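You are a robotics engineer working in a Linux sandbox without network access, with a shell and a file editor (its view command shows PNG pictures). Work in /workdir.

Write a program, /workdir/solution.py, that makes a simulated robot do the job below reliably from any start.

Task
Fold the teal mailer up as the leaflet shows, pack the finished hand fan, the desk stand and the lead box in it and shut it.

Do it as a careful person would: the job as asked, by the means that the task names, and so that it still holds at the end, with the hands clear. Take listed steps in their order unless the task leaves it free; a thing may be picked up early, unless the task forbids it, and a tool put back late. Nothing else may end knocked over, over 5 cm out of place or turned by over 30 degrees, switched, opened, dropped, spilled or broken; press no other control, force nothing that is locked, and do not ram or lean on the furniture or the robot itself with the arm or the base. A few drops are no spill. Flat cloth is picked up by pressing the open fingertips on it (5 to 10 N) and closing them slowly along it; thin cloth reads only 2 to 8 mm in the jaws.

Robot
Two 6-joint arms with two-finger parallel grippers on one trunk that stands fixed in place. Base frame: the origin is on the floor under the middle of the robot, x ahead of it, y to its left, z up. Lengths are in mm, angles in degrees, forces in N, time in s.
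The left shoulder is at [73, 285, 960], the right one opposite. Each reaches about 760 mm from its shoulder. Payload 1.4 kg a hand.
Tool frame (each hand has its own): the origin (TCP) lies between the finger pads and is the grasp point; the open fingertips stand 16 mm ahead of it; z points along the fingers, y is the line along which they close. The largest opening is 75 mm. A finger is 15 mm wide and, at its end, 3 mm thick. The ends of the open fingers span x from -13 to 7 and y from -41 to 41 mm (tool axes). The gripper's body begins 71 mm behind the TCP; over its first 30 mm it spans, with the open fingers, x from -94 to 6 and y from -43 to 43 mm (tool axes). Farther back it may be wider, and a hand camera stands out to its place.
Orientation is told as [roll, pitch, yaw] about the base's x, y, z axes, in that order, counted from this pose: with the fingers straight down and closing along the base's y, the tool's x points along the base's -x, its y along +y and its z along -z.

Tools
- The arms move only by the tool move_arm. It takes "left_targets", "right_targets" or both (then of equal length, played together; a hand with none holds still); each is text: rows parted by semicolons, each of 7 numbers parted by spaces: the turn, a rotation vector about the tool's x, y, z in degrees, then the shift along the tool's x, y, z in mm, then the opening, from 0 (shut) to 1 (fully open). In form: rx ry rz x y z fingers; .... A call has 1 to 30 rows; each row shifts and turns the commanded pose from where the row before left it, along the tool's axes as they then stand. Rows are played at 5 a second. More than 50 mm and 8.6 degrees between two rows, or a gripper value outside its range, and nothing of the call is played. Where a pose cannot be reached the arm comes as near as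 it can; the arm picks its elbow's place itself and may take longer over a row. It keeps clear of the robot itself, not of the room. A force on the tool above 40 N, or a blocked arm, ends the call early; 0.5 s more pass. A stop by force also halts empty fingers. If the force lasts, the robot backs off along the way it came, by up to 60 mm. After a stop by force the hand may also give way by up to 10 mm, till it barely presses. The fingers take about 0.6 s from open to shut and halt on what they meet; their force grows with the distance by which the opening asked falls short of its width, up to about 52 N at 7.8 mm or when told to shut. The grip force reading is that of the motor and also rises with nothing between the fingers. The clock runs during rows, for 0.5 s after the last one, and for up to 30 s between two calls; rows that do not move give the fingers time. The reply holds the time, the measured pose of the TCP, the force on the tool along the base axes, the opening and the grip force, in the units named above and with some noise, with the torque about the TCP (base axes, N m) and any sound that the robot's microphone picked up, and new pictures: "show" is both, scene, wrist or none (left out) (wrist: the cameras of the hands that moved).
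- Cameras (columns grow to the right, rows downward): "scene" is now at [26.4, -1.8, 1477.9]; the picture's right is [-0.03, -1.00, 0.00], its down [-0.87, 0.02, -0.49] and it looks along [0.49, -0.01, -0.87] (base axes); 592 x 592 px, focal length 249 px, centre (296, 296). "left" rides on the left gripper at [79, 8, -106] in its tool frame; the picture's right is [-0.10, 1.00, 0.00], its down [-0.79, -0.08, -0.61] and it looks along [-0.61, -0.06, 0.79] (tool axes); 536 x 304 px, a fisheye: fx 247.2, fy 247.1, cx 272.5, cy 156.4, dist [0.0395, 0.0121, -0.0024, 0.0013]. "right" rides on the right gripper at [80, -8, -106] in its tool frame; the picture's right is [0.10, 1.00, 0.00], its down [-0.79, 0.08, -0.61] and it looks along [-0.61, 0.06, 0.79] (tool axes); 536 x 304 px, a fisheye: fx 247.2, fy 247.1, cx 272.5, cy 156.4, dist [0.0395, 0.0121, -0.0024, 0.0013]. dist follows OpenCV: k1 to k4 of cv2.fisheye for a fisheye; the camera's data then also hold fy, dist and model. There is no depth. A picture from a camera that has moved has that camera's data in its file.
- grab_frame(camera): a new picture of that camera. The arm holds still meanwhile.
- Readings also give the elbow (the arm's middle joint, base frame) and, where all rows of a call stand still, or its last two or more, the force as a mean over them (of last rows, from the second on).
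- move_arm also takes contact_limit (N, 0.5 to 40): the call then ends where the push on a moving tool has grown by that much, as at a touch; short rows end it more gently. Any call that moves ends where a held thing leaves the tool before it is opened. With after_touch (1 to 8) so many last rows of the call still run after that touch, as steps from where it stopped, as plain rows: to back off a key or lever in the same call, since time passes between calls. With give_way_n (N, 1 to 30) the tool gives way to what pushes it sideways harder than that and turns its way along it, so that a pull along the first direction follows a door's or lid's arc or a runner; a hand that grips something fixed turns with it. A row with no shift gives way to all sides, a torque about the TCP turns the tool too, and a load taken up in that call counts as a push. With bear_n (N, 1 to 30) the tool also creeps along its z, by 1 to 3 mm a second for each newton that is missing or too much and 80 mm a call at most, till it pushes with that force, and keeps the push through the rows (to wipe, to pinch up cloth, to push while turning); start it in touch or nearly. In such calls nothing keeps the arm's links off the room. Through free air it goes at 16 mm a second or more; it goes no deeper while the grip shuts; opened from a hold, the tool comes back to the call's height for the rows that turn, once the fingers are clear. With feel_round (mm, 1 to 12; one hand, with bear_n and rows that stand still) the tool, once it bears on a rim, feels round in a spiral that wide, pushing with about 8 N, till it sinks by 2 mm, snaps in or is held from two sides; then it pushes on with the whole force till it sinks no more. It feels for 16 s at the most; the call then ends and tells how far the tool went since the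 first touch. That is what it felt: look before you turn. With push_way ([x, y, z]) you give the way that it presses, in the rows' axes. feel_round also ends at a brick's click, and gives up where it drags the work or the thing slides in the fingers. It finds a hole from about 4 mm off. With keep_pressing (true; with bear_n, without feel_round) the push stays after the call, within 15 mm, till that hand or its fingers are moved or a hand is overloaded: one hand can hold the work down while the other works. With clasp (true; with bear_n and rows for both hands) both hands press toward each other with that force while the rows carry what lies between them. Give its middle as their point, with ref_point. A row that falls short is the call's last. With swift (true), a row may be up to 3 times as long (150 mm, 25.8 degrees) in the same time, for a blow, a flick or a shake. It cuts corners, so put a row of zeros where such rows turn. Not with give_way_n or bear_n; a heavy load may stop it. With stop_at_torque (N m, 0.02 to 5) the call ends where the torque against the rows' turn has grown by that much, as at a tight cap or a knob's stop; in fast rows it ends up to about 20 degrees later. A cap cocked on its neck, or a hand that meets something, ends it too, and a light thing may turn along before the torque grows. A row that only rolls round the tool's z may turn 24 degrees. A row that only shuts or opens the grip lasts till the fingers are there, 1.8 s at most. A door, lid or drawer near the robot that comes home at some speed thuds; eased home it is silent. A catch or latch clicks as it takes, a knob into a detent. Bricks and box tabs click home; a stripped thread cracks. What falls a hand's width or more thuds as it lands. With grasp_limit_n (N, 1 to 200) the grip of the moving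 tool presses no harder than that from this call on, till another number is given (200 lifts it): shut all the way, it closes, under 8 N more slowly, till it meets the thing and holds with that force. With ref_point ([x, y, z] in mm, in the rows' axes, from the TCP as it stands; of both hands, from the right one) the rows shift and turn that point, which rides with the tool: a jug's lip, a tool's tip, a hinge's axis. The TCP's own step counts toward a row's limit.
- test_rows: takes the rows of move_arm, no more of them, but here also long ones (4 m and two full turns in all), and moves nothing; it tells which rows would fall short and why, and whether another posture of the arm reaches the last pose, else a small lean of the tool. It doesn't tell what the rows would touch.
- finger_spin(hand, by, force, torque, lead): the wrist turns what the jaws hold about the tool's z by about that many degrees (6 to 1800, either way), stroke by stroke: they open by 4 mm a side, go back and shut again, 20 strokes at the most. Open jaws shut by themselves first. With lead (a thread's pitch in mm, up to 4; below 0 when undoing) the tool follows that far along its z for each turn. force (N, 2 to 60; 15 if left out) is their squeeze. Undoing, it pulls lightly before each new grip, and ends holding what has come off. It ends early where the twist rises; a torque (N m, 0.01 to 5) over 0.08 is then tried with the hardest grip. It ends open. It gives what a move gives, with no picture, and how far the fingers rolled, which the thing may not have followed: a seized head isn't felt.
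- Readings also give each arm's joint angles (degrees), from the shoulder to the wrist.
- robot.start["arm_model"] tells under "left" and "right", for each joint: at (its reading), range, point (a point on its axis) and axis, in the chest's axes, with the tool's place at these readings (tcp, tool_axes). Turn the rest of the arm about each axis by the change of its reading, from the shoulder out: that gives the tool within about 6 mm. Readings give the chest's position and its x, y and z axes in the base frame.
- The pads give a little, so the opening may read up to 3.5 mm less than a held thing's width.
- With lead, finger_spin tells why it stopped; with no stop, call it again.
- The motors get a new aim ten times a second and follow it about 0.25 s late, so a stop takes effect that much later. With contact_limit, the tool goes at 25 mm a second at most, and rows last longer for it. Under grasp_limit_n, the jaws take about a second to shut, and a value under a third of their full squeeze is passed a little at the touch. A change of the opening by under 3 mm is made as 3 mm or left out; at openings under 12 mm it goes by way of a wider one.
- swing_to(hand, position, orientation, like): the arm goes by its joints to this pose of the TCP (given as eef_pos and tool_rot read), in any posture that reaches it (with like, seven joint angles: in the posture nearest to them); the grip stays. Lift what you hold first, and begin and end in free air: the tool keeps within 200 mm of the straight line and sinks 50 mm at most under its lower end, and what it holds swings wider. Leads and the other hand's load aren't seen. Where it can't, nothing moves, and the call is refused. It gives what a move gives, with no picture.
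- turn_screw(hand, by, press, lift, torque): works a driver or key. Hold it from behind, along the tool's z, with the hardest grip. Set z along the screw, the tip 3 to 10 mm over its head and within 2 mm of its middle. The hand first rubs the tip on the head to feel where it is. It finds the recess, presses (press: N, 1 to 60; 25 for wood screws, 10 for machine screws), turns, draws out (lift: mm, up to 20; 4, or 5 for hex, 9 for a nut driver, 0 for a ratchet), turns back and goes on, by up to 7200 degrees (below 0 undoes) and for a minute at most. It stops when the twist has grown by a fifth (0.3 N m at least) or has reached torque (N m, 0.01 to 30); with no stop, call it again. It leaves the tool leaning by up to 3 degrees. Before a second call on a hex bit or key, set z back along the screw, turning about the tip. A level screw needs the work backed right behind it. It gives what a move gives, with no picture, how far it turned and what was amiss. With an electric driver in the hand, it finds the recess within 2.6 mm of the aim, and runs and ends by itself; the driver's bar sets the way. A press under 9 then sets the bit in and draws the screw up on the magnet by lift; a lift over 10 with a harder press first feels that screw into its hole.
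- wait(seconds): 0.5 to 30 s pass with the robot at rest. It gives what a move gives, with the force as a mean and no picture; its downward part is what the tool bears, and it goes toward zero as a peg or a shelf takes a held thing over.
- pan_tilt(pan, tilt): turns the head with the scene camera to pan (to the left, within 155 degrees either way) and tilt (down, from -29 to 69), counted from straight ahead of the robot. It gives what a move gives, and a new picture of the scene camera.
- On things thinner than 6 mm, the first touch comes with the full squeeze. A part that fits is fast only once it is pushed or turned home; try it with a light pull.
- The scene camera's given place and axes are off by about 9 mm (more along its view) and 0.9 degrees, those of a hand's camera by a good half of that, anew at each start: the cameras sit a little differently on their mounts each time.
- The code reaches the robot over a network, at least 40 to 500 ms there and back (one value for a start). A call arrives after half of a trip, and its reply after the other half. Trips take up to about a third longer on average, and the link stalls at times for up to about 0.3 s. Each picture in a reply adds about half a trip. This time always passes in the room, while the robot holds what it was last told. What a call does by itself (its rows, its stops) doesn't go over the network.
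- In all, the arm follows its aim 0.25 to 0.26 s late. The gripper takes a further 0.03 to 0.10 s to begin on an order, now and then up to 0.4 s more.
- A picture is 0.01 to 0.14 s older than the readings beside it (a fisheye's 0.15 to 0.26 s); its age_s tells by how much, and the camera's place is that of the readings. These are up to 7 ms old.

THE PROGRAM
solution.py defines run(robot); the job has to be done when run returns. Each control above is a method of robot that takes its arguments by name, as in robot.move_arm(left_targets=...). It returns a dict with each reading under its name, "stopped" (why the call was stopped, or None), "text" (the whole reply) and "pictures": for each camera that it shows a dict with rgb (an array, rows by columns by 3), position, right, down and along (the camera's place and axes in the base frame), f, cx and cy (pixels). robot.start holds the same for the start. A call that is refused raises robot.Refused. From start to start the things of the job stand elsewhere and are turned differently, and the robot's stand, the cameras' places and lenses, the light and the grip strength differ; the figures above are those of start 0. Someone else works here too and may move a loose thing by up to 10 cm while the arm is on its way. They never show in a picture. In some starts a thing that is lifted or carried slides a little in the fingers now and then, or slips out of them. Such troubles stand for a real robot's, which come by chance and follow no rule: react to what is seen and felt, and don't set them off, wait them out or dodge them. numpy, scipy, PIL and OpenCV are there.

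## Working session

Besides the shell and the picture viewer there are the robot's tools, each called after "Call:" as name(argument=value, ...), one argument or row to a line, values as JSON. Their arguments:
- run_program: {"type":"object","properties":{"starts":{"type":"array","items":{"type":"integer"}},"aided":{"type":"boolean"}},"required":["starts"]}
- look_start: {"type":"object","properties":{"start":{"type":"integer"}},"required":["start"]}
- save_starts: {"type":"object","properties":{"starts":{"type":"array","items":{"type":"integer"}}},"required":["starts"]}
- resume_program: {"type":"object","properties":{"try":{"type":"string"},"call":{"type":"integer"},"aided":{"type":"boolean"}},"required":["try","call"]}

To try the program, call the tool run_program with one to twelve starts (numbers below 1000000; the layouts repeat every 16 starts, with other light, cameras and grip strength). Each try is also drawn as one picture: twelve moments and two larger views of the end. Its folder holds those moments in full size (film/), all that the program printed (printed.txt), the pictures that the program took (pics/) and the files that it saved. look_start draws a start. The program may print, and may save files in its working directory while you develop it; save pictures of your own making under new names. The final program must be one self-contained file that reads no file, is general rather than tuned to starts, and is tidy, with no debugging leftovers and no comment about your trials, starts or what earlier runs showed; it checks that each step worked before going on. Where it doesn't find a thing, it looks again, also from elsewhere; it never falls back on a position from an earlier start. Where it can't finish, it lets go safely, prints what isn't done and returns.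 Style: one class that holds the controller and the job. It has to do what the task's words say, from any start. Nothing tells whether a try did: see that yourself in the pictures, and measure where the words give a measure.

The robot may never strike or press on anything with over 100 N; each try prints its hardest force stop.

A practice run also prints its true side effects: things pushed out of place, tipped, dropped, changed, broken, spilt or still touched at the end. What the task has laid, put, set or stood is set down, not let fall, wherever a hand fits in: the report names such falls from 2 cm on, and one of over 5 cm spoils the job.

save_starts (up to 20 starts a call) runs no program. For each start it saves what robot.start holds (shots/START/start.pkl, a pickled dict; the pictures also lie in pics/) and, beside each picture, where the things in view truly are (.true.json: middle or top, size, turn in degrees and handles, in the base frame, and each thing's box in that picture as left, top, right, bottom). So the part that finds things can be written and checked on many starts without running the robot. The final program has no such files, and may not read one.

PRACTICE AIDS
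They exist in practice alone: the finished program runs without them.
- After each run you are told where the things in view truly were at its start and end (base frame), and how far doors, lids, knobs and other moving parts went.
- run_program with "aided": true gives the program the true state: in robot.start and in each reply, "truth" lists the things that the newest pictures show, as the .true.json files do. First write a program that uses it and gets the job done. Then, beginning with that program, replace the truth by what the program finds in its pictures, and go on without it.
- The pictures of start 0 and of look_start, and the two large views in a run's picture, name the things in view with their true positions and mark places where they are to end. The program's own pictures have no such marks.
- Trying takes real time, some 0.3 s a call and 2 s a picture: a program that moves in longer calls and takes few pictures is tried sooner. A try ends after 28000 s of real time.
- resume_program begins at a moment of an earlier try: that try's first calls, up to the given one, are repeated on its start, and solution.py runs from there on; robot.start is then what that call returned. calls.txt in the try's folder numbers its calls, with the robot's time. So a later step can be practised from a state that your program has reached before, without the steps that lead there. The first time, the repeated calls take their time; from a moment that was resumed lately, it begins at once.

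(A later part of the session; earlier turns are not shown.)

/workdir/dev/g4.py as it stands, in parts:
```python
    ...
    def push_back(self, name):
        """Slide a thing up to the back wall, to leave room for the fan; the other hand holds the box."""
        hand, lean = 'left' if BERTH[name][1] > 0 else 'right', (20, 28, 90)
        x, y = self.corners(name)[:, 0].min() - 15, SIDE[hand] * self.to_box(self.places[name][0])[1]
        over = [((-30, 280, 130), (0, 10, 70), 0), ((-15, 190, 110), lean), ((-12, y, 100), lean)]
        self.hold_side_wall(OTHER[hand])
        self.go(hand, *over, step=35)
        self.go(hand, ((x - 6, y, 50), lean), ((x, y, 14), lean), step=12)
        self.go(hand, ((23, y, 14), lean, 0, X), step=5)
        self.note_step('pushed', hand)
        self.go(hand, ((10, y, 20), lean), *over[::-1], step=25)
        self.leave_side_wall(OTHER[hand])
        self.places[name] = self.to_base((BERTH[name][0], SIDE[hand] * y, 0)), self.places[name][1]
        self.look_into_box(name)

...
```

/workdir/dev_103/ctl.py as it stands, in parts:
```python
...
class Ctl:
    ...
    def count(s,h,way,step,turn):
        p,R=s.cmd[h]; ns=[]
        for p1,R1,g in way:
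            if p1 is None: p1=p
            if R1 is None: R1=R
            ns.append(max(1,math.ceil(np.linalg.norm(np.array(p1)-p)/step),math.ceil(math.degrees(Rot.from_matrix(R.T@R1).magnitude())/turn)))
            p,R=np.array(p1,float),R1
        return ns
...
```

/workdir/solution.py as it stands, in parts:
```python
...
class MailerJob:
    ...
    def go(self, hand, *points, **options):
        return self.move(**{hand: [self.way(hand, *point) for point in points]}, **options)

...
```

View /tmp/e106.png

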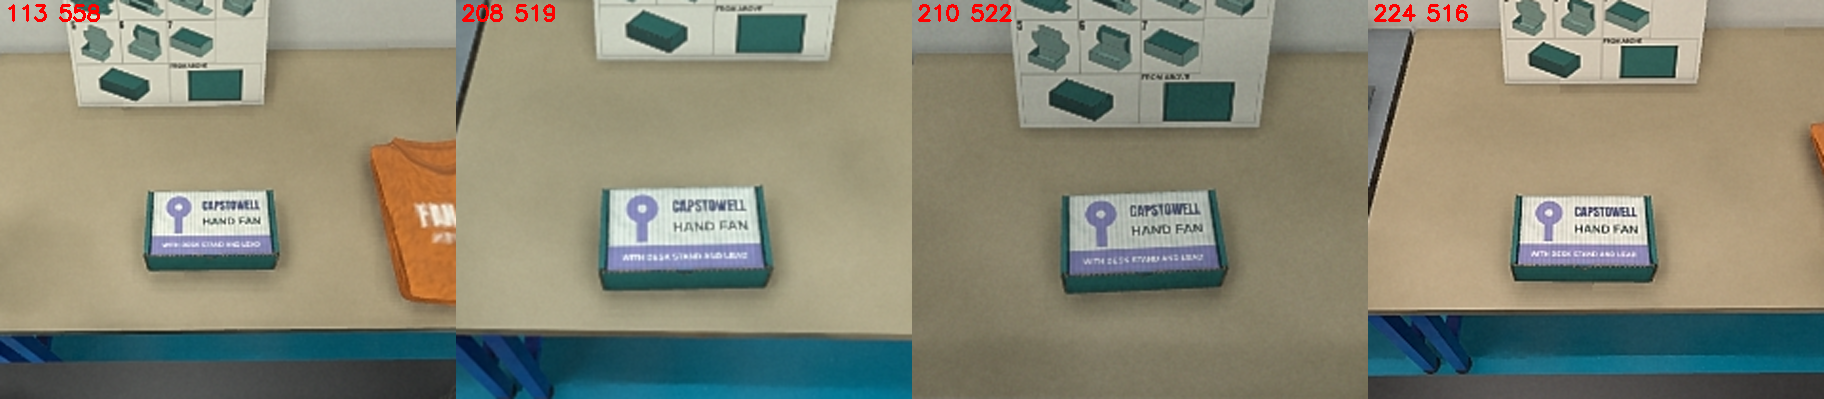

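```bash
cd /workdir && python3 - <<'EOF'
f='dev/g4.py'; s=open(f).read()
a='''        self.go(hand, ((x - 6, y, 50), lean), ((x, y, 14), lean), step=12)
        self.go(hand, ((23, y, 14), lean, 0, X), step=5)
'''
b='''        self.go(hand, ((x - 6, y, 50), lean), ((x, y, 11), lean), step=12)
        self.go(hand, ((23, y, 15), lean, 0, X + Z / 2), step=5)    # rising, so as not to clamp it to the floor
'''
assert s.count(a)==1; open(f,'w').write(s.replace(a,b))
EOF
python3 dev/final.py && cp solution.py solution_107.py && mkdir -p dev_107 && cp dev/g[0-7].py dev_107/ && python3 -c "import ast;ast.parse(open('solution.py').read())" && grep -nE 'note_step|debug|\.mark|items\(\)$|open\(' solution.py; diff solution_103.py solution.py | grep -c '^[<>]'
```

```text
unused methods set() unused attrs set()
unknown self. set()
unused top set()
1907 lines; longest [119, 120, 120, 120, 120] over 120: 0
105
```

Call:
run_program(
  starts=[304,305,306,308,309,310,311,312,313,314,316,318],
)

```text
start 304: the program ran to its end; ended at 932 s after 484 calls; force stops 0; side effects: none; picture: runs/107_start304/film.png
truly, at the start (base frame, mm): teal mailer middle [402.0, -107.0, 741.0], turned -88.0 degrees; finished hand fan middle [641.0, 224.0, 762.0], turned 95.0 degrees; teal mailer inside top [406.0, -107.0, 743.0], turned -88.0 degrees; desk stand middle [478.0, -407.0, 753.0], turned -51.0 degrees; lead box middle [575.0, -397.0, 751.0], turned 175.0 degrees; teal mailer left front ear middle [303.0, 29.0, 741.0], turned to -0.0 degrees (shut 90.0, open 0.0); teal mailer right front ear middle [311.0, -248.0, 741.0], turned to -0.0 degrees (shut 90.0, open 0.0); teal mailer left outer wall middle [398.0, 39.0, 741.0], turned to 0.0 degrees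 (shut 90.0, open 0.0); teal mailer left wall top middle [397.0, 75.0, 741.0], turned to 0.0 degrees (shut 90.0, open 0.0); teal mailer left inner wall middle [396.0, 110.0, 741.0], turned to 0.0 degrees (shut 90.0, open 0.0); teal mailer front wall middle [306.0, -109.0, 741.0], turned to 0.0 degrees (shut 90.0, open 0.0); teal mailer right wall top middle [407.0, -288.0, 741.0], turned to 0.0 degrees (shut 90.0, open 0.0); teal mailer right outer wall middle [406.0, -253.0, 741.0], turned to 0.0 degrees (shut 90.0, open 0.0); teal mailer right inner wall middle [408.0, -324.0, 741.0], turned to 0.0 degrees (shut 90.0, open 0.0); teal mailer left back ear middle [493.0, 35.0, 741.0], turned to 0.0 degrees (shut 90.0, open 0.0); teal mailer right back ear middle [501.0, -243.0, 741.0], turned to 0.0 degrees (shut 90.0, open 0.0)
truly, at the end (base frame, mm): finished hand fan middle [401.0, -21.0, 765.0], turned -90.0 degrees; black charging lead middle [429.0, 513.0, 742.0]; teal mailer right wall top middle [416.0, -132.0, 807.0], turned to 80.1 degrees (shut 90.0, open 0.0); folded orange t-shirt middle [510.0, -624.0, 769.0], turned -89.0 degrees; teal mailer right outer wall middle [416.0, -135.0, 774.0], turned to 89.7 degrees (shut 90.0, open 0.0); narrow black plug middle [551.0, 489.0, 745.0], turned -90.0 degrees; folded orange t-shirt middle [516.0, -632.0, 749.0], turned -91.0 degrees; teal mailer right inner wall middle [416.0, -128.0, 776.0], turned to 99.2 degrees (shut 90.0, open 0.0); wide black plug middle [552.0, 536.0, 745.0], turned -90.0 degrees; teal mailer left wall top middle [419.0, 89.0, 807.0], turned to 80.5 degrees (shut 90.0, open 0.0); teal mailer left outer wall middle [420.0, 92.0, 774.0], turned to 89.7 degrees (shut 90.0, open 0.0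); teal mailer left inner wall middle [419.0, 85.0, 776.0], turned to 98.8 degrees (shut 90.0, open 0.0); teal mailer left lid wing middle [420.0, 81.0, 780.0], turned to 89.1 degrees (shut 90.0, open 0.0); narrow yellow plug middle [551.0, 624.0, 745.0], turned -90.0 degrees
truly, parts that move: teal mailer left front ear turns from 90 (shut) to 0 (open) degrees: -0 at the start, -0 to 169.2 on the way, 89.7 at the end; teal mailer right front ear turns from 90 (shut) to 0 (open) degrees: -0 at the start, -0 to 155.4 on the way, 89.6 at the end; teal mailer left outer wall turns from 90 (shut) to 0 (open) degrees: 0 at the start, 0 to 90.5 on the way, 89.7 at the end; teal mailer left wall top turns from 90 (shut) to 0 (open) degrees: 0 at the start, 0 to 88.8 on the way, 80.5 at the end; teal mailer left inner wall turns from 90 (shut) to 0 (open) degrees: 0 at the start, -0.1 to 113.3 on the way, 98.8 at the end; teal mailer front wall turns from 90 (shut) to 0 (open) degrees: 0 at the start, 0 to 107.6 on the way, 89.3 at the end; teal mailer right wall top turns from 90 (shut) to 0 (open) degrees: 0 at the start, 0 to 89 on the way, 80.1 at the end; teal mailer right outer wall turns from 90 (shut) to 0 (open) degrees: 0 at the start, -0.3 to 90.4 on the way, 89.7 at the end
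The mailer is folded, packed and shut.

start 305: the program ran to its end; ended at 980 s after 487 calls; force stops 0; side effects: none; picture: runs/107_start305/film.png
truly, at the start (base frame, mm): teal mailer middle [417.0, -3.0, 741.0], turned -65.0 degrees; finished hand fan middle [507.0, 413.0, 762.0], turned 165.0 degrees; teal mailer inside top [420.0, -1.0, 743.0], turned -65.0 degrees; desk stand middle [375.0, -258.0, 753.0], turned -84.0 degrees; lead box middle [651.0, -118.0, 751.0], turned 3.0 degrees; teal mailer right front ear middle [389.0, -169.0, 741.0], turned to -0.0 degrees (shut 90.0, open 0.0); teal mailer right outer wall middle [479.0, -135.0, 741.0], turned to 0.0 degrees (shut 90.0, open 0.0); teal mailer front wall middle [330.0, -44.0, 741.0], turned to 0.0 degrees (shut 90.0, open 0.0); teal mailer right wall top middle [494.0, -167.0, 741.0], turned to 0.0 degrees (shut 90.0, open 0.0); teal mailer right inner wall middle [509.0, -199.0, 741.0], turned to 0.0 degrees (shut 90.0, open 0.0); teal mailer left inner wall middle [324.0, 194.0, 741.0], turned to 0.0 degrees (shut 90.0, open 0.0); teal mailer left wall top middle [339.0, 162.0, 741.0], turned to 0.0 degrees (shut 90.0, open 0.0); teal mailer left outer wall middle [355.0, 129.0, 741.0], turned to 0.0 degrees (shut 90.0, open 0.0); teal mailer left front ear middle [272.0, 82.0, 741.0], turned to -0.0 degrees (shut 90.0, open 0.0); teal mailer left back ear middle [444.0, 163.0, 741.0], turned to 0.0 degrees (shut 90.0, open 0.0); teal mailer right back ear middle [562.0, -88.0, 741.0], turned to 0.0 degrees (shut 90.0, open 0.0)
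truly, at the end (base frame, mm): finished hand fan middle [381.0, -18.0, 765.0], turned -88.0 degrees; folded orange t-shirt middle [457.0, -478.0, 769.0], turned -88.0 degrees; folded orange t-shirt middle [465.0, -482.0, 749.0], turned -91.0 degrees; black charging lead middle [379.0, 663.0, 742.0]; teal mailer right wall top middle [407.0, -128.0, 807.0], turned to 80.6 degrees (shut 90.0, open 0.0); teal mailer right outer wall middle [407.0, -131.0, 774.0], turned to 89.7 degrees (shut 90.0, open 0.0); teal mailer right inner wall middle [407.0, -124.0, 776.0], turned to 98.7 degrees (shut 90.0, open 0.0); teal mailer left wall top middle [400.0, 92.0, 807.0], turned to 80.0 degrees (shut 90.0, open 0.0); narrow black plug middle [501.0, 638.0, 745.0], turned -90.0 degrees; teal mailer left outer wall middle [400.0, 95.0, 774.0], turned to 89.7 degrees (shut 90.0, open 0.0); teal mailer left inner wall middle [400.0, 88.0, 776.0], turned to 99.3 degrees (shut 90.0, open 0.0); teal mailer left lid wing middle [401.0, 84.0, 780.0], turned to 89.1 degrees (shut 90.0, open 0.0); wide black plug middle [502.0, 686.0, 745.0], turned -90.0 degrees
truly, parts that move: teal mailer right front ear turns from 90 (shut) to 0 (open) degrees: -0 at the start, -0 to 172 on the way, 89.6 at the end; teal mailer right outer wall turns from 90 (shut) to 0 (open) degrees: 0 at the start, 0 to 90.6 on the way, 89.7 at the end; teal mailer front wall turns from 90 (shut) to 0 (open) degrees: 0 at the start, 0 to 107.7 on the way, 89.3 at the end; teal mailer right wall top turns from 90 (shut) to 0 (open) degrees: 0 at the start, 0 to 90.3 on the way, 80.6 at the end; teal mailer right inner wall turns from 90 (shut) to 0 (open) degrees: 0 at the start, 0 to 113.7 on the way, 98.7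 at the end; teal mailer left inner wall turns from 90 (shut) to 0 (open) degrees: 0 at the start, 0 to 111.2 on the way, 99.3 at the end; teal mailer left wall top turns from 90 (shut) to 0 (open) degrees: 0 at the start, 0 to 80 on the way, 80 at the end; teal mailer left outer wall turns from 90 (shut) to 0 (open) degrees: 0 at the start, -0.1 to 89.7 on the way, 89.7 at the end
The mailer is folded, packed and shut.

start 306: the program ran to its end; ended at 959 s after 487 calls; force stops 0; side effects: none; picture: runs/107_start306/film.png
truly, at the start (base frame, mm): teal mailer middle [329.0, -9.0, 741.0], turned -69.0 degrees; finished hand fan middle [342.0, 334.0, 762.0], turned -59.0 degrees; teal mailer inside top [333.0, -7.0, 743.0], turned -69.0 degrees; desk stand middle [599.0, -308.0, 753.0], turned -109.0 degrees; lead box middle [393.0, -351.0, 751.0], turned -92.0 degrees; teal mailer right wall top middle [395.0, -178.0, 741.0], turned to 0.0 degrees (shut 90.0, open 0.0); teal mailer right outer wall middle [382.0, -145.0, 741.0], turned to 0.0 degrees (shut 90.0, open 0.0); teal mailer right front ear middle [290.0, -172.0, 741.0], turned to -0.0 degrees (shut 90.0, open 0.0); teal mailer right inner wall middle [408.0, -211.0, 741.0], turned to 0.0 degrees (shut 90.0, open 0.0); teal mailer right back ear middle [468.0, -104.0, 741.0], turned to 0.0 degrees (shut 90.0, open 0.0); teal mailer left outer wall middle [277.0, 128.0, 741.0], turned to 0.0 degrees (shut 90.0, open 0.0); teal mailer front wall middle [240.0, -43.0, 741.0], turned to 0.0 degrees (shut 90.0, open 0.0); teal mailer left front ear middle [191.0, 87.0, 741.0], turned to -0.0 degrees (shut 90.0, open 0.0); teal mailer left wall top middle [264.0, 161.0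, 741.0], turned to 0.0 degrees (shut 90.0, open 0.0); teal mailer left inner wall middle [251.0, 194.0, 741.0], turned to 0.0 degrees (shut 90.0, open 0.0); teal mailer left back ear middle [369.0, 155.0, 741.0], turned to 0.0 degrees (shut 90.0, open 0.0)
truly, at the end (base frame, mm): finished hand fan middle [410.0, -27.0, 765.0], turned -87.0 degrees; black charging lead middle [279.0, 563.0, 742.0]; folded orange t-shirt middle [360.0, -574.0, 769.0], turned -89.0 degrees; folded orange t-shirt middle [366.0, -582.0, 749.0], turned -91.0 degrees; narrow black plug middle [401.0, 538.0, 745.0], turned -90.0 degrees; wide black plug middle [402.0, 586.0, 745.0], turned -90.0 degrees; teal mailer right wall top middle [434.0, -134.0, 807.0], turned to 80.6 degrees (shut 90.0, open 0.0); pink and blue fan jig middle [549.0, 543.0, 770.0], turned -90.0 degrees; teal mailer right outer wall middle [434.0, -138.0, 774.0], turned to 89.6 degrees (shut 90.0, open 0.0); teal mailer right inner wall middle [434.0, -131.0, 776.0], turned to 98.7 degrees (shut 90.0, open 0.0); teal mailer right lid wing middle [434.0, -127.0, 780.0], turned to 89.1 degrees (shut 90.0, open 0.0); teal mailer left wall top middle [428.0, 86.0, 807.0], turned to 81.4 degrees (shut 90.0, open 0.0); teal mailer left outer wall middle [428.0, 89.0, 774.0], turned to 89.6 degrees (shut 90.0, open 0.0); teal mailer left inner wall middle [428.0, 82.0, 775.0], turned to 97.9 degrees (shut 90.0, open 0.0); teal mailer left lid wing middle [428.0, 78.0, 780.0], turned to 89.1 degrees (shut 90.0, open 0.0)
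truly, parts that move: teal mailer right wall top turns from 90 (shut) to 0 (open) degrees: 0 at the start, 0 to 90.6 on the way, 80.6 at the end; teal mailer right outer wall turns from 90 (shut) to 0 (open) degrees: 0 at the start, -0.2 to 90.5 on the way, 89.6 at the end; teal mailer right front ear turns from 90 (shut) to 0 (open) degrees: -0 at the start, -0 to 172 on the way, 89.6 at the end; teal mailer right inner wall turns from 90 (shut) to 0 (open) degrees: 0 at the start, 0 to 113.2 on the way, 98.7 at the end; teal mailer right back ear turns from 90 (shut) to 0 (open) degrees: 0 at the start, -40.9 to 164.7 on the way, 89.6 at the end; teal mailer left outer wall turns from 90 (shut) to 0 (open) degrees: 0 at the start, 0 to 90.5 on the way, 89.6 at the end; teal mailer front wall turns from 90 (shut) to 0 (open) degrees: 0 at the start, 0 to 108.1 on the way, 89.2 at the end; teal mailer left front ear turns from 90 (shut) to 0 (open) degrees: -0 at the start, -0 to 172 on the way, 89.7 at the end
The mailer is folded, packed and shut.

start 308: the program ran to its end; ended at 898 s after 453 calls; force stops 0; side effects: none; picture: runs/107_start308/film.png
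truly, at the start (base frame, mm): teal mailer middle [324.0, 44.0, 741.0], turned -94.0 degrees; finished hand fan middle [546.0, 307.0, 762.0], turned 34.0 degrees; teal mailer inside top [328.0, 43.0, 743.0], turned -94.0 degrees; desk stand middle [421.0, -281.0, 753.0], turned 1.0 degrees; lead box middle [651.0, -130.0, 751.0], turned -96.0 degrees; teal mailer right outer wall middle [315.0, -102.0, 741.0], turned to 0.0 degrees (shut 90.0, open 0.0); teal mailer right wall top middle [312.0, -138.0, 741.0], turned to 0.0 degrees (shut 90.0, open 0.0); teal mailer right inner wall middle [310.0, -173.0, 741.0], turned to 0.0 degrees (shut 90.0, open 0.0); teal mailer right front ear middle [220.0, -89.0, 741.0], turned to -0.0 degrees (shut 90.0, open 0.0); teal mailer right back ear middle [410.0, -101.0, 741.0], turned to 0.0 degrees (shut 90.0, open 0.0); teal mailer left outer wall middle [333.0, 189.0, 741.0], turned to 0.0 degrees (shut 90.0, open 0.0); teal mailer front wall middle [228.0, 50.0, 741.0], turned to 0.0 degrees (shut 90.0, open 0.0); teal mailer left front ear middle [238.0, 188.0, 741.0], turned to -0.0 degrees (shut 90.0, open 0.0); teal mailer back wall middle [420.0, 37.0, 741.0], turned to -0.0 degrees (shut 90.0, open 0.0); teal mailer left wall top middle [335.0, 225.0, 741.0], turned to 0.0 degrees (shut 90.0, open 0.0); teal mailer left back ear middle [428.0, 176.0, 741.0], turned to 0.0 degrees (shut 90.0, open 0.0)
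truly, at the end (base frame, mm): finished hand fan middle [410.0, -8.0, 765.0], turned -89.0 degrees; folded orange t-shirt middle [410.0, -524.0, 769.0], turned -89.0 degrees; folded orange t-shirt middle [416.0, -532.0, 749.0], turned -91.0 degrees; black charging lead middle [329.0, 613.0, 742.0]; narrow black plug middle [451.0, 589.0, 745.0], turned -90.0 degrees; wide black plug middle [452.0, 636.0, 745.0], turned -90.0 degrees; teal mailer right wall top middle [429.0, -119.0, 807.0], turned to 84.1 degrees (shut 90.0, open 0.0); teal mailer left wall top middle [429.0, 102.0, 807.0], turned to 80.2 degrees (shut 90.0, open 0.0); teal mailer right outer wall middle [429.0, -122.0, 774.0], turned to 89.6 degrees (shut 90.0, open 0.0); teal mailer right inner wall middle [429.0, -115.0, 775.0], turned to 95.2 degrees (shut 90.0, open 0.0); teal mailer left outer wall middle [429.0, 105.0, 774.0], turned to 89.7 degrees (shut 90.0, open 0.0); teal mailer left inner wall middle [429.0, 98.0, 776.0], turned to 99.1 degrees (shut 90.0, open 0.0); teal mailer left lid wing middle [429.0, 94.0, 780.0], turned to 89.1 degrees (shut 90.0, open 0.0); pink and blue fan jig middle [599.0, 593.0, 770.0], turned -90.0 degrees
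truly, parts that move: teal mailer right outer wall turns from 90 (shut) to 0 (open) degrees: 0 at the start, 0 to 90.6 on the way, 89.6 at the end; teal mailer right wall top turns from 90 (shut) to 0 (open) degrees: 0 at the start, 0 to 90.9 on the way, 84.1 at the end; teal mailer right inner wall turns from 90 (shut) to 0 (open) degrees: 0 at the start, 0 to 108 on the way, 95.2 at the end; teal mailer right front ear turns from 90 (shut) to 0 (open) degrees: -0 at the start, -0 to 172 on the way, 89.7 at the end; teal mailer right back ear turns from 90 (shut) to 0 (open) degrees: 0 at the start, -30.2 to 142.6 on the way, 89.6 at the end; teal mailer left outer wall turns from 90 (shut) to 0 (open) degrees: 0 at the start, -0.1 to 90.4 on the way, 89.7 at the end; teal mailer front wall turns from 90 (shut) to 0 (open) degrees: 0 at the start, 0 to 108.5 on the way, 89.2 at the end; teal mailer left front ear turns from 90 (shut) to 0 (open) degrees: -0 at the start, -0 to 172 on the way, 89.6 at the end
The mailer is folded, packed and shut.

start 309: the program ran to its end; ended at 836 s after 434 calls; force stops 0; side effects: none; picture: runs/107_start309/film.png
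truly, at the start (base frame, mm): teal mailer middle [382.0, 16.0, 741.0], turned -84.0 degrees; finished hand fan middle [464.0, 368.0, 762.0], turned 22.0 degrees; teal mailer inside top [386.0, 16.0, 743.0], turned -84.0 degrees; desk stand middle [654.0, -219.0, 753.0], turned -115.0 degrees; lead box middle [561.0, -212.0, 751.0], turned -129.0 degrees; teal mailer left outer wall middle [365.0, 161.0, 741.0], turned to 0.0 degrees (shut 90.0, open 0.0); teal mailer left wall top middle [361.0, 196.0, 741.0], turned to 0.0 degrees (shut 90.0, open 0.0); teal mailer left inner wall middle [357.0, 232.0, 741.0], turned to 0.0 degrees (shut 90.0, open 0.0); folded orange t-shirt middle [460.0, -524.0, 769.0], turned -89.0 degrees; teal mailer left front ear middle [272.0, 143.0, 741.0], turned to -0.0 degrees (shut 90.0, open 0.0); teal mailer left back ear middle [461.0, 164.0, 741.0], turned to 0.0 degrees (shut 90.0, open 0.0); folded orange t-shirt middle [466.0, -532.0, 749.0], turned -91.0 degrees; teal mailer front wall middle [286.0, 5.0, 741.0], turned to 0.0 degrees (shut 90.0, open 0.0); teal mailer back wall middle [478.0, 27.0, 741.0], turned to -0.0 degrees (shut 90.0, open 0.0); teal mailer left lid wing middle [559.0, 163.0, 741.0], turned to 0.0 degrees (shut 90.0, open 0.0); teal mailer lid middle [572.0, 37.0, 741.0], turned to -0.0 degrees (shut 90.0, open 0.0)
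truly, at the end (base frame, mm): finished hand fan middle [388.0, -21.0, 765.0], turned -89.0 degrees; folded orange t-shirt middle [460.0, -524.0, 769.0], turned -89.0 degrees; folded orange t-shirt middle [466.0, -532.0, 749.0], turned -91.0 degrees; black charging lead middle [379.0, 613.0, 742.0]; narrow black plug middle [501.0, 588.0, 745.0], turned -90.0 degrees; teal mailer right wall top middle [415.0, -129.0, 807.0], turned to 81.2 degrees (shut 90.0, open 0.0); teal mailer right outer wall middle [415.0, -133.0, 774.0], turned to 89.6 degrees (shut 90.0, open 0.0); teal mailer right inner wall middle [415.0, -126.0, 776.0], turned to 98.0 degrees (shut 90.0, open 0.0); wide black plug middle [502.0, 636.0, 745.0], turned -90.0 degrees; teal mailer left wall top middle [409.0, 91.0, 807.0], turned to 80.3 degrees (shut 90.0, open 0.0); teal mailer left outer wall middle [409.0, 94.0, 774.0], turned to 89.7 degrees (shut 90.0, open 0.0); teal mailer left inner wall middle [409.0, 87.0, 776.0], turned to 99.0 degrees (shut 90.0, open 0.0); teal mailer left lid wing middle [410.0, 83.0, 780.0], turned to 89.1 degrees (shut 90.0, open 0.0)
truly, parts that move: teal mailer left outer wall turns from 90 (shut) to 0 (open) degrees: 0 at the start, -2.2 to 90.5 on the way, 89.7 at the end; teal mailer left wall top turns from 90 (shut) to 0 (open) degrees: 0 at the start, 0 to 91.8 on the way, 80.3 at the end; teal mailer left inner wall turns from 90 (shut) to 0 (open) degrees: 0 at the start, 0 to 112.7 on the way, 99 at the end; teal mailer left front ear turns from 90 (shut) to 0 (open) degrees: -0 at the start, -0 to 165.6 on the way, 89.6 at the end; teal mailer left back ear turns from 90 (shut) to 0 (open) degrees: 0 at the start, -39.6 to 171.1 on the way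, 89.6 at the end; teal mailer front wall turns from 90 (shut) to 0 (open) degrees: 0 at the start, 0 to 108.3 on the way, 89.2 at the end; teal mailer back wall turns from 90 (shut) to 0 (open) degrees: -0 at the start, -0.1 to 92.1 on the way, 90.9 at the end; teal mailer left lid wing turns from 90 (shut) to 0 (open) degrees: 0 at the start, 0 to 120.6 on the way, 89.1 at the end
The mailer is folded, packed and shut.

start 310: the program ran to its end; ended at 861 s after 441 calls; force stops 0; side effects: none; picture: runs/107_start310/film.png
truly, at the start (base frame, mm): teal mailer middle [269.0, -25.0, 741.0], turned -90.0 degrees; finished hand fan middle [524.0, 239.0, 762.0], turned -140.0 degrees; teal mailer inside top [273.0, -25.0, 743.0], turned -90.0 degrees; desk stand middle [234.0, -331.0, 753.0], turned -5.0 degrees; lead box middle [334.0, -342.0, 751.0], turned 40.0 degrees; teal mailer left outer wall middle [270.0, 121.0, 741.0], turned to 0.0 degrees (shut 90.0, open 0.0); teal mailer back wall middle [366.0, -26.0, 741.0], turned to -0.0 degrees (shut 90.0, open 0.0); teal mailer front wall middle [173.0, -25.0, 741.0], turned to 0.0 degrees (shut 90.0, open 0.0); teal mailer left back ear middle [365.0, 113.0, 741.0], turned to 0.0 degrees (shut 90.0, open 0.0); teal mailer left front ear middle [175.0, 114.0, 741.0], turned to -0.0 degrees (shut 90.0, open 0.0); teal mailer left wall top middle [270.0, 156.0, 741.0], turned to 0.0 degrees (shut 90.0, open 0.0); teal mailer right inner wall middle [268.0, -243.0, 741.0], turned to 0.0 degrees (shut 90.0, open 0.0); teal mailer left inner wall middle [270.0, 192.0, 741.0], turned to 0.0 degrees (shut 90.0, open 0.0); teal mailer right wall top middle [269.0, -207.0, 741.0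], turned to 0.0 degrees (shut 90.0, open 0.0); teal mailer right outer wall middle [269.0, -171.0, 741.0], turned to 0.0 degrees (shut 90.0, open 0.0); teal mailer right back ear middle [364.0, -165.0, 741.0], turned to 0.0 degrees (shut 90.0, open 0.0)
truly, at the end (base frame, mm): finished hand fan middle [407.0, -22.0, 765.0], turned -88.0 degrees; black charging lead middle [279.0, 563.0, 742.0]; folded orange t-shirt middle [360.0, -574.0, 769.0], turned -89.0 degrees; folded orange t-shirt middle [366.0, -582.0, 749.0], turned -91.0 degrees; narrow black plug middle [401.0, 538.0, 745.0], turned -90.0 degrees; wide black plug middle [402.0, 586.0, 745.0], turned -90.0 degrees; teal mailer right wall top middle [427.0, -134.0, 807.0], turned to 79.7 degrees (shut 90.0, open 0.0); pink and blue fan jig middle [549.0, 543.0, 770.0], turned -90.0 degrees; teal mailer right outer wall middle [427.0, -138.0, 774.0], turned to 89.7 degrees (shut 90.0, open 0.0); teal mailer right inner wall middle [427.0, -130.0, 776.0], turned to 99.6 degrees (shut 90.0, open 0.0); teal mailer left wall top middle [424.0, 86.0, 807.0], turned to 84.0 degrees (shut 90.0, open 0.0); teal mailer left outer wall middle [424.0, 89.0, 774.0], turned to 89.6 degrees (shut 90.0, open 0.0); teal mailer left inner wall middle [424.0, 82.0, 775.0], turned to 95.4 degrees (shut 90.0, open 0.0); teal mailer left lid wing middle [424.0, 78.0, 780.0], turned to 89.1 degrees (shut 90.0, open 0.0)
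truly, parts that move: teal mailer left outer wall turns from 90 (shut) to 0 (open) degrees: 0 at the start, -0.1 to 90.6 on the way, 89.6 at the end; teal mailer back wall turns from 90 (shut) to 0 (open) degrees: -0 at the start, -0 to 92.1 on the way, 91 at the end; teal mailer front wall turns from 90 (shut) to 0 (open) degrees: 0 at the start, 0 to 108.1 on the way, 89.3 at the end; teal mailer left back ear turns from 90 (shut) to 0 (open) degrees: 0 at the start, -37.5 to 145.4 on the way, 89.6 at the end; teal mailer left front ear turns from 90 (shut) to 0 (open) degrees: -0 at the start, -0 to 172 on the way, 89.8 at the end; teal mailer left wall top turns from 90 (shut) to 0 (open) degrees: 0 at the start, 0 to 95.4 on the way, 84 at the end; teal mailer right inner wall turns from 90 (shut) to 0 (open) degrees: 0 at the start, 0 to 112.6 on the way, 99.6 at the end; teal mailer left inner wall turns from 90 (shut) to 0 (open) degrees: 0 at the start, 0 to 113.1 on the way, 95.4 at the end
The mailer is folded, packed and shut.

start 311: the program ran to its end; ended at 839 s after 436 calls; force stops 0; side effects: none; picture: runs/107_start311/film.png
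truly, at the start (base frame, mm): teal mailer middle [418.0, 53.0, 741.0], turned -109.0 degrees; finished hand fan middle [584.0, 278.0, 762.0], turned 148.0 degrees; teal mailer inside top [422.0, 52.0, 743.0], turned -109.0 degrees; desk stand middle [567.0, -212.0, 753.0], turned 3.0 degrees; lead box middle [363.0, -275.0, 751.0], turned 17.0 degrees; teal mailer front wall middle [327.0, 84.0, 741.0], turned to 0.0 degrees (shut 90.0, open 0.0); teal mailer left front ear middle [373.0, 215.0, 741.0], turned to -0.0 degrees (shut 90.0, open 0.0); teal mailer left outer wall middle [466.0, 191.0, 741.0], turned to 0.0 degrees (shut 90.0, open 0.0); teal mailer right front ear middle [283.0, -47.0, 741.0], turned to -0.0 degrees (shut 90.0, open 0.0); teal mailer left wall top middle [477.0, 225.0, 741.0], turned to 0.0 degrees (shut 90.0, open 0.0); folded orange t-shirt middle [460.0, -524.0, 769.0], turned -89.0 degrees; folded orange t-shirt middle [466.0, -532.0, 749.0], turned -91.0 degrees; teal mailer right outer wall middle [371.0, -85.0, 741.0], turned to 0.0 degrees (shut 90.0, open 0.0); teal mailer left inner wall middle [489.0, 258.0, 741.0], turned to 0.0 degrees (shut 90.0, open 0.0); teal mailer back wall middle [510.0, 22.0, 741.0], turned to -0.0 degrees (shut 90.0, open 0.0); teal mailer left back ear middle [553.0, 153.0, 741.0], turned to 0.0 degrees (shut 90.0, open 0.0)
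truly, at the end (base frame, mm): finished hand fan middle [395.0, -19.0, 765.0], turned -86.0 degrees; folded orange t-shirt middle [460.0, -524.0, 769.0], turned -89.0 degrees; folded orange t-shirt middle [466.0, -532.0, 749.0], turned -91.0 degrees; black charging lead middle [379.0, 613.0, 742.0]; narrow black plug middle [501.0, 588.0, 745.0], turned -90.0 degrees; teal mailer right wall top middle [418.0, -127.0, 807.0], turned to 79.5 degrees (shut 90.0, open 0.0); teal mailer right outer wall middle [418.0, -131.0, 774.0], turned to 89.7 degrees (shut 90.0, open 0.0); teal mailer right inner wall middle [418.0, -124.0, 776.0], turned to 99.8 degrees (shut 90.0, open 0.0); wide black plug middle [502.0, 636.0, 745.0], turned -90.0 degrees; teal mailer left wall top middle [408.0, 93.0, 807.0], turned to 81.9 degrees (shut 90.0, open 0.0); teal mailer left outer wall middle [408.0, 96.0, 774.0], turned to 89.6 degrees (shut 90.0, open 0.0); teal mailer left inner wall middle [408.0, 89.0, 775.0], turned to 97.4 degrees (shut 90.0, open 0.0); teal mailer left lid wing middle [408.0, 85.0, 780.0], turned to 89.1 degrees (shut 90.0, open 0.0)
truly, parts that move: teal mailer front wall turns from 90 (shut) to 0 (open) degrees: 0 at the start, 0 to 108.3 on the way, 89.2 at the end; teal mailer left front ear turns from 90 (shut) to 0 (open) degrees: -0 at the start, -0 to 170.9 on the way, 89.6 at the end; teal mailer left outer wall turns from 90 (shut) to 0 (open) degrees: 0 at the start, -0.1 to 90.4 on the way, 89.6 at the end; teal mailer right front ear turns from 90 (shut) to 0 (open) degrees: -0 at the start, -0 to 172 on the way, 89.7 at the end; teal mailer left wall top turns from 90 (shut) to 0 (open) degrees: 0 at the start, 0 to 92.2 on the way, 81.9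 at the end; teal mailer right outer wall turns from 90 (shut) to 0 (open) degrees: 0 at the start, 0 to 90.4 on the way, 89.7 at the end; teal mailer left inner wall turns from 90 (shut) to 0 (open) degrees: 0 at the start, 0 to 113.5 on the way, 97.4 at the end; teal mailer back wall turns from 90 (shut) to 0 (open) degrees: -0 at the start, -0.1 to 92.1 on the way, 91 at the end
The mailer is folded, packed and shut.

start 312: the program ran to its end; ended at 872 s after 480 calls; force stops 0; side effects: none; picture: runs/107_start312/film.png
truly, at the start (base frame, mm): teal mailer middle [316.0, 76.0, 741.0], turned -104.0 degrees; finished hand fan middle [578.0, 304.0, 762.0], turned -161.0 degrees; teal mailer inside top [320.0, 75.0, 743.0], turned -104.0 degrees; desk stand middle [557.0, -233.0, 753.0], turned 45.0 degrees; lead box middle [379.0, -192.0, 751.0], turned 150.0 degrees; teal mailer left outer wall middle [350.0, 217.0, 741.0], turned to 0.0 degrees (shut 90.0, open 0.0); teal mailer right outer wall middle [281.0, -66.0, 741.0], turned to 0.0 degrees (shut 90.0, open 0.0); teal mailer right wall top middle [273.0, -101.0, 741.0], turned to 0.0 degrees (shut 90.0, open 0.0); teal mailer right back ear middle [376.0, -82.0, 741.0], turned to 0.0 degrees (shut 90.0, open 0.0); teal mailer right inner wall middle [265.0, -136.0, 741.0], turned to 0.0 degrees (shut 90.0, open 0.0); teal mailer left wall top middle [359.0, 252.0, 741.0], turned to 0.0 degrees (shut 90.0, open 0.0); teal mailer left back ear middle [441.0, 188.0, 741.0], turned to 0.0 degrees (shut 90.0, open 0.0); teal mailer left inner wall middle [367.0, 287.0, 741.0], turned to 0.0 degrees (shut 90.0, open 0.0); teal mailer left front ear middle [256.0, 233.0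, 741.0], turned to -0.0 degrees (shut 90.0, open 0.0); teal mailer right front ear middle [191.0, -37.0, 741.0], turned to -0.0 degrees (shut 90.0, open 0.0); teal mailer back wall middle [410.0, 53.0, 741.0], turned to -0.0 degrees (shut 90.0, open 0.0)
truly, at the end (base frame, mm): finished hand fan middle [395.0, -14.0, 765.0], turned -86.0 degrees; folded orange t-shirt middle [408.0, -488.0, 769.0], turned -90.0 degrees; folded orange t-shirt middle [416.0, -484.0, 749.0], turned -92.0 degrees; black charging lead middle [329.0, 663.0, 742.0]; narrow black plug middle [451.0, 639.0, 745.0], turned -90.0 degrees; teal mailer right wall top middle [421.0, -123.0, 807.0], turned to 81.0 degrees (shut 90.0, open 0.0); teal mailer right outer wall middle [422.0, -127.0, 774.0], turned to 89.6 degrees (shut 90.0, open 0.0); wide black plug middle [452.0, 686.0, 745.0], turned -90.0 degrees; teal mailer left wall top middle [406.0, 97.0, 807.0], turned to 81.0 degrees (shut 90.0, open 0.0); teal mailer right inner wall middle [421.0, -120.0, 776.0], turned to 98.3 degrees (shut 90.0, open 0.0); teal mailer left outer wall middle [406.0, 100.0, 774.0], turned to 89.6 degrees (shut 90.0, open 0.0); teal mailer left inner wall middle [406.0, 93.0, 776.0], turned to 98.2 degrees (shut 90.0, open 0.0); teal mailer left lid wing middle [407.0, 89.0, 780.0], turned to 89.1 degrees (shut 90.0, open 0.0)
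truly, parts that move: teal mailer left outer wall turns from 90 (shut) to 0 (open) degrees: 0 at the start, -0.1 to 90.5 on the way, 89.6 at the end; teal mailer right outer wall turns from 90 (shut) to 0 (open) degrees: 0 at the start, -0.1 to 90.6 on the way, 89.6 at the end; teal mailer right wall top turns from 90 (shut) to 0 (open) degrees: 0 at the start, 0 to 92.3 on the way, 81 at the end; teal mailer right back ear turns from 90 (shut) to 0 (open) degrees: 0 at the start, -32.1 to 142.5 on the way, 89.6 at the end; teal mailer right inner wall turns from 90 (shut) to 0 (open) degrees: 0 at the start, 0 to 113.7 on the way, 98.3 at the end; teal mailer left wall top turns from 90 (shut) to 0 (open) degrees: 0 at the start, 0 to 88.7 on the way, 81 at the end; teal mailer left back ear turns from 90 (shut) to 0 (open) degrees: 0 at the start, -32.1 to 166.9 on the way, 89.6 at the end; teal mailer left inner wall turns from 90 (shut) to 0 (open) degrees: 0 at the start, 0 to 109.5 on the way, 98.2 at the end
The mailer is folded, packed and shut.

start 313: the program ran to its end; ended at 897 s after 453 calls; force stops 0; side effects: none; picture: runs/107_start313/film.png
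truly, at the start (base frame, mm): teal mailer middle [369.0, 54.0, 741.0], turned -67.0 degrees; finished hand fan middle [542.0, 347.0, 762.0], turned 111.0 degrees; teal mailer inside top [373.0, 56.0, 743.0], turned -67.0 degrees; desk stand middle [287.0, -256.0, 753.0], turned 124.0 degrees; lead box middle [595.0, -168.0, 751.0], turned 179.0 degrees; teal mailer right front ear middle [337.0, -111.0, 741.0], turned to -0.0 degrees (shut 90.0, open 0.0); teal mailer right outer wall middle [427.0, -80.0, 741.0], turned to 0.0 degrees (shut 90.0, open 0.0); teal mailer right wall top middle [442.0, -113.0, 741.0], turned to 0.0 degrees (shut 90.0, open 0.0); teal mailer front wall middle [281.0, 16.0, 741.0], turned to 0.0 degrees (shut 90.0, open 0.0); teal mailer left outer wall middle [311.0, 188.0, 741.0], turned to 0.0 degrees (shut 90.0, open 0.0); teal mailer right inner wall middle [456.0, -145.0, 741.0], turned to 0.0 degrees (shut 90.0, open 0.0); teal mailer left front ear middle [227.0, 143.0, 741.0], turned to -0.0 degrees (shut 90.0, open 0.0); teal mailer left wall top middle [297.0, 221.0, 741.0], turned to 0.0 degrees (shut 90.0, open 0.0); teal mailer left inner wall middle [283.0, 253.0, 741.0], turned to 0.0 degrees (shut 90.0, open 0.0); teal mailer left back ear middle [401.0, 219.0, 741.0], turned to 0.0 degrees (shut 90.0, open 0.0); teal mailer back wall middle [458.0, 93.0, 741.0], turned to -0.0 degrees (shut 90.0, open 0.0)
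truly, at the end (base frame, mm): finished hand fan middle [386.0, -28.0, 765.0], turned -88.0 degrees; folded orange t-shirt middle [405.0, -488.0, 769.0], turned -91.0 degrees; folded orange t-shirt middle [413.0, -491.0, 749.0], turned -93.0 degrees; black charging lead middle [329.0, 663.0, 742.0]; narrow black plug middle [451.0, 638.0, 745.0], turned -90.0 degrees; teal mailer right wall top middle [414.0, -136.0, 807.0], turned to 80.1 degrees (shut 90.0, open 0.0); teal mailer right outer wall middle [414.0, -139.0, 774.0], turned to 89.7 degrees (shut 90.0, open 0.0); teal mailer right inner wall middle [414.0, -132.0, 776.0], turned to 99.2 degrees (shut 90.0, open 0.0); wide black plug middle [452.0, 686.0, 745.0], turned -90.0 degrees; teal mailer left wall top middle [402.0, 84.0, 807.0], turned to 80.1 degrees (shut 90.0, open 0.0); teal mailer left outer wall middle [401.0, 87.0, 774.0], turned to 89.7 degrees (shut 90.0, open 0.0); teal mailer left inner wall middle [402.0, 80.0, 776.0], turned to 99.2 degrees (shut 90.0, open 0.0); teal mailer left lid wing middle [402.0, 76.0, 780.0], turned to 89.1 degrees (shut 90.0, open 0.0)
truly, parts that move: teal mailer right front ear turns from 90 (shut) to 0 (open) degrees: -0 at the start, -0 to 172 on the way, 89.6 at the end; teal mailer right outer wall turns from 90 (shut) to 0 (open) degrees: 0 at the start, 0 to 90.6 on the way, 89.7 at the end; teal mailer right wall top turns from 90 (shut) to 0 (open) degrees: 0 at the start, 0 to 89.4 on the way, 80.1 at the end; teal mailer front wall turns from 90 (shut) to 0 (open) degrees: 0 at the start, 0 to 107.9 on the way, 89.2 at the end; teal mailer left outer wall turns from 90 (shut) to 0 (open) degrees: 0 at the start, -1 to 90.4 on the way, 89.7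 at the end; teal mailer right inner wall turns from 90 (shut) to 0 (open) degrees: 0 at the start, 0 to 113.2 on the way, 99.2 at the end; teal mailer left front ear turns from 90 (shut) to 0 (open) degrees: -0 at the start, -0 to 3.1 on the way, 1.2 at the end; teal mailer left wall top turns from 90 (shut) to 0 (open) degrees: 0 at the start, 0 to 91.9 on the way, 80.1 at the end
The mailer is folded, packed and shut.

start 314: the program ran to its end; ended at 794 s after 452 calls; force stops 0; side effects: none; picture: runs/107_start314/film.png
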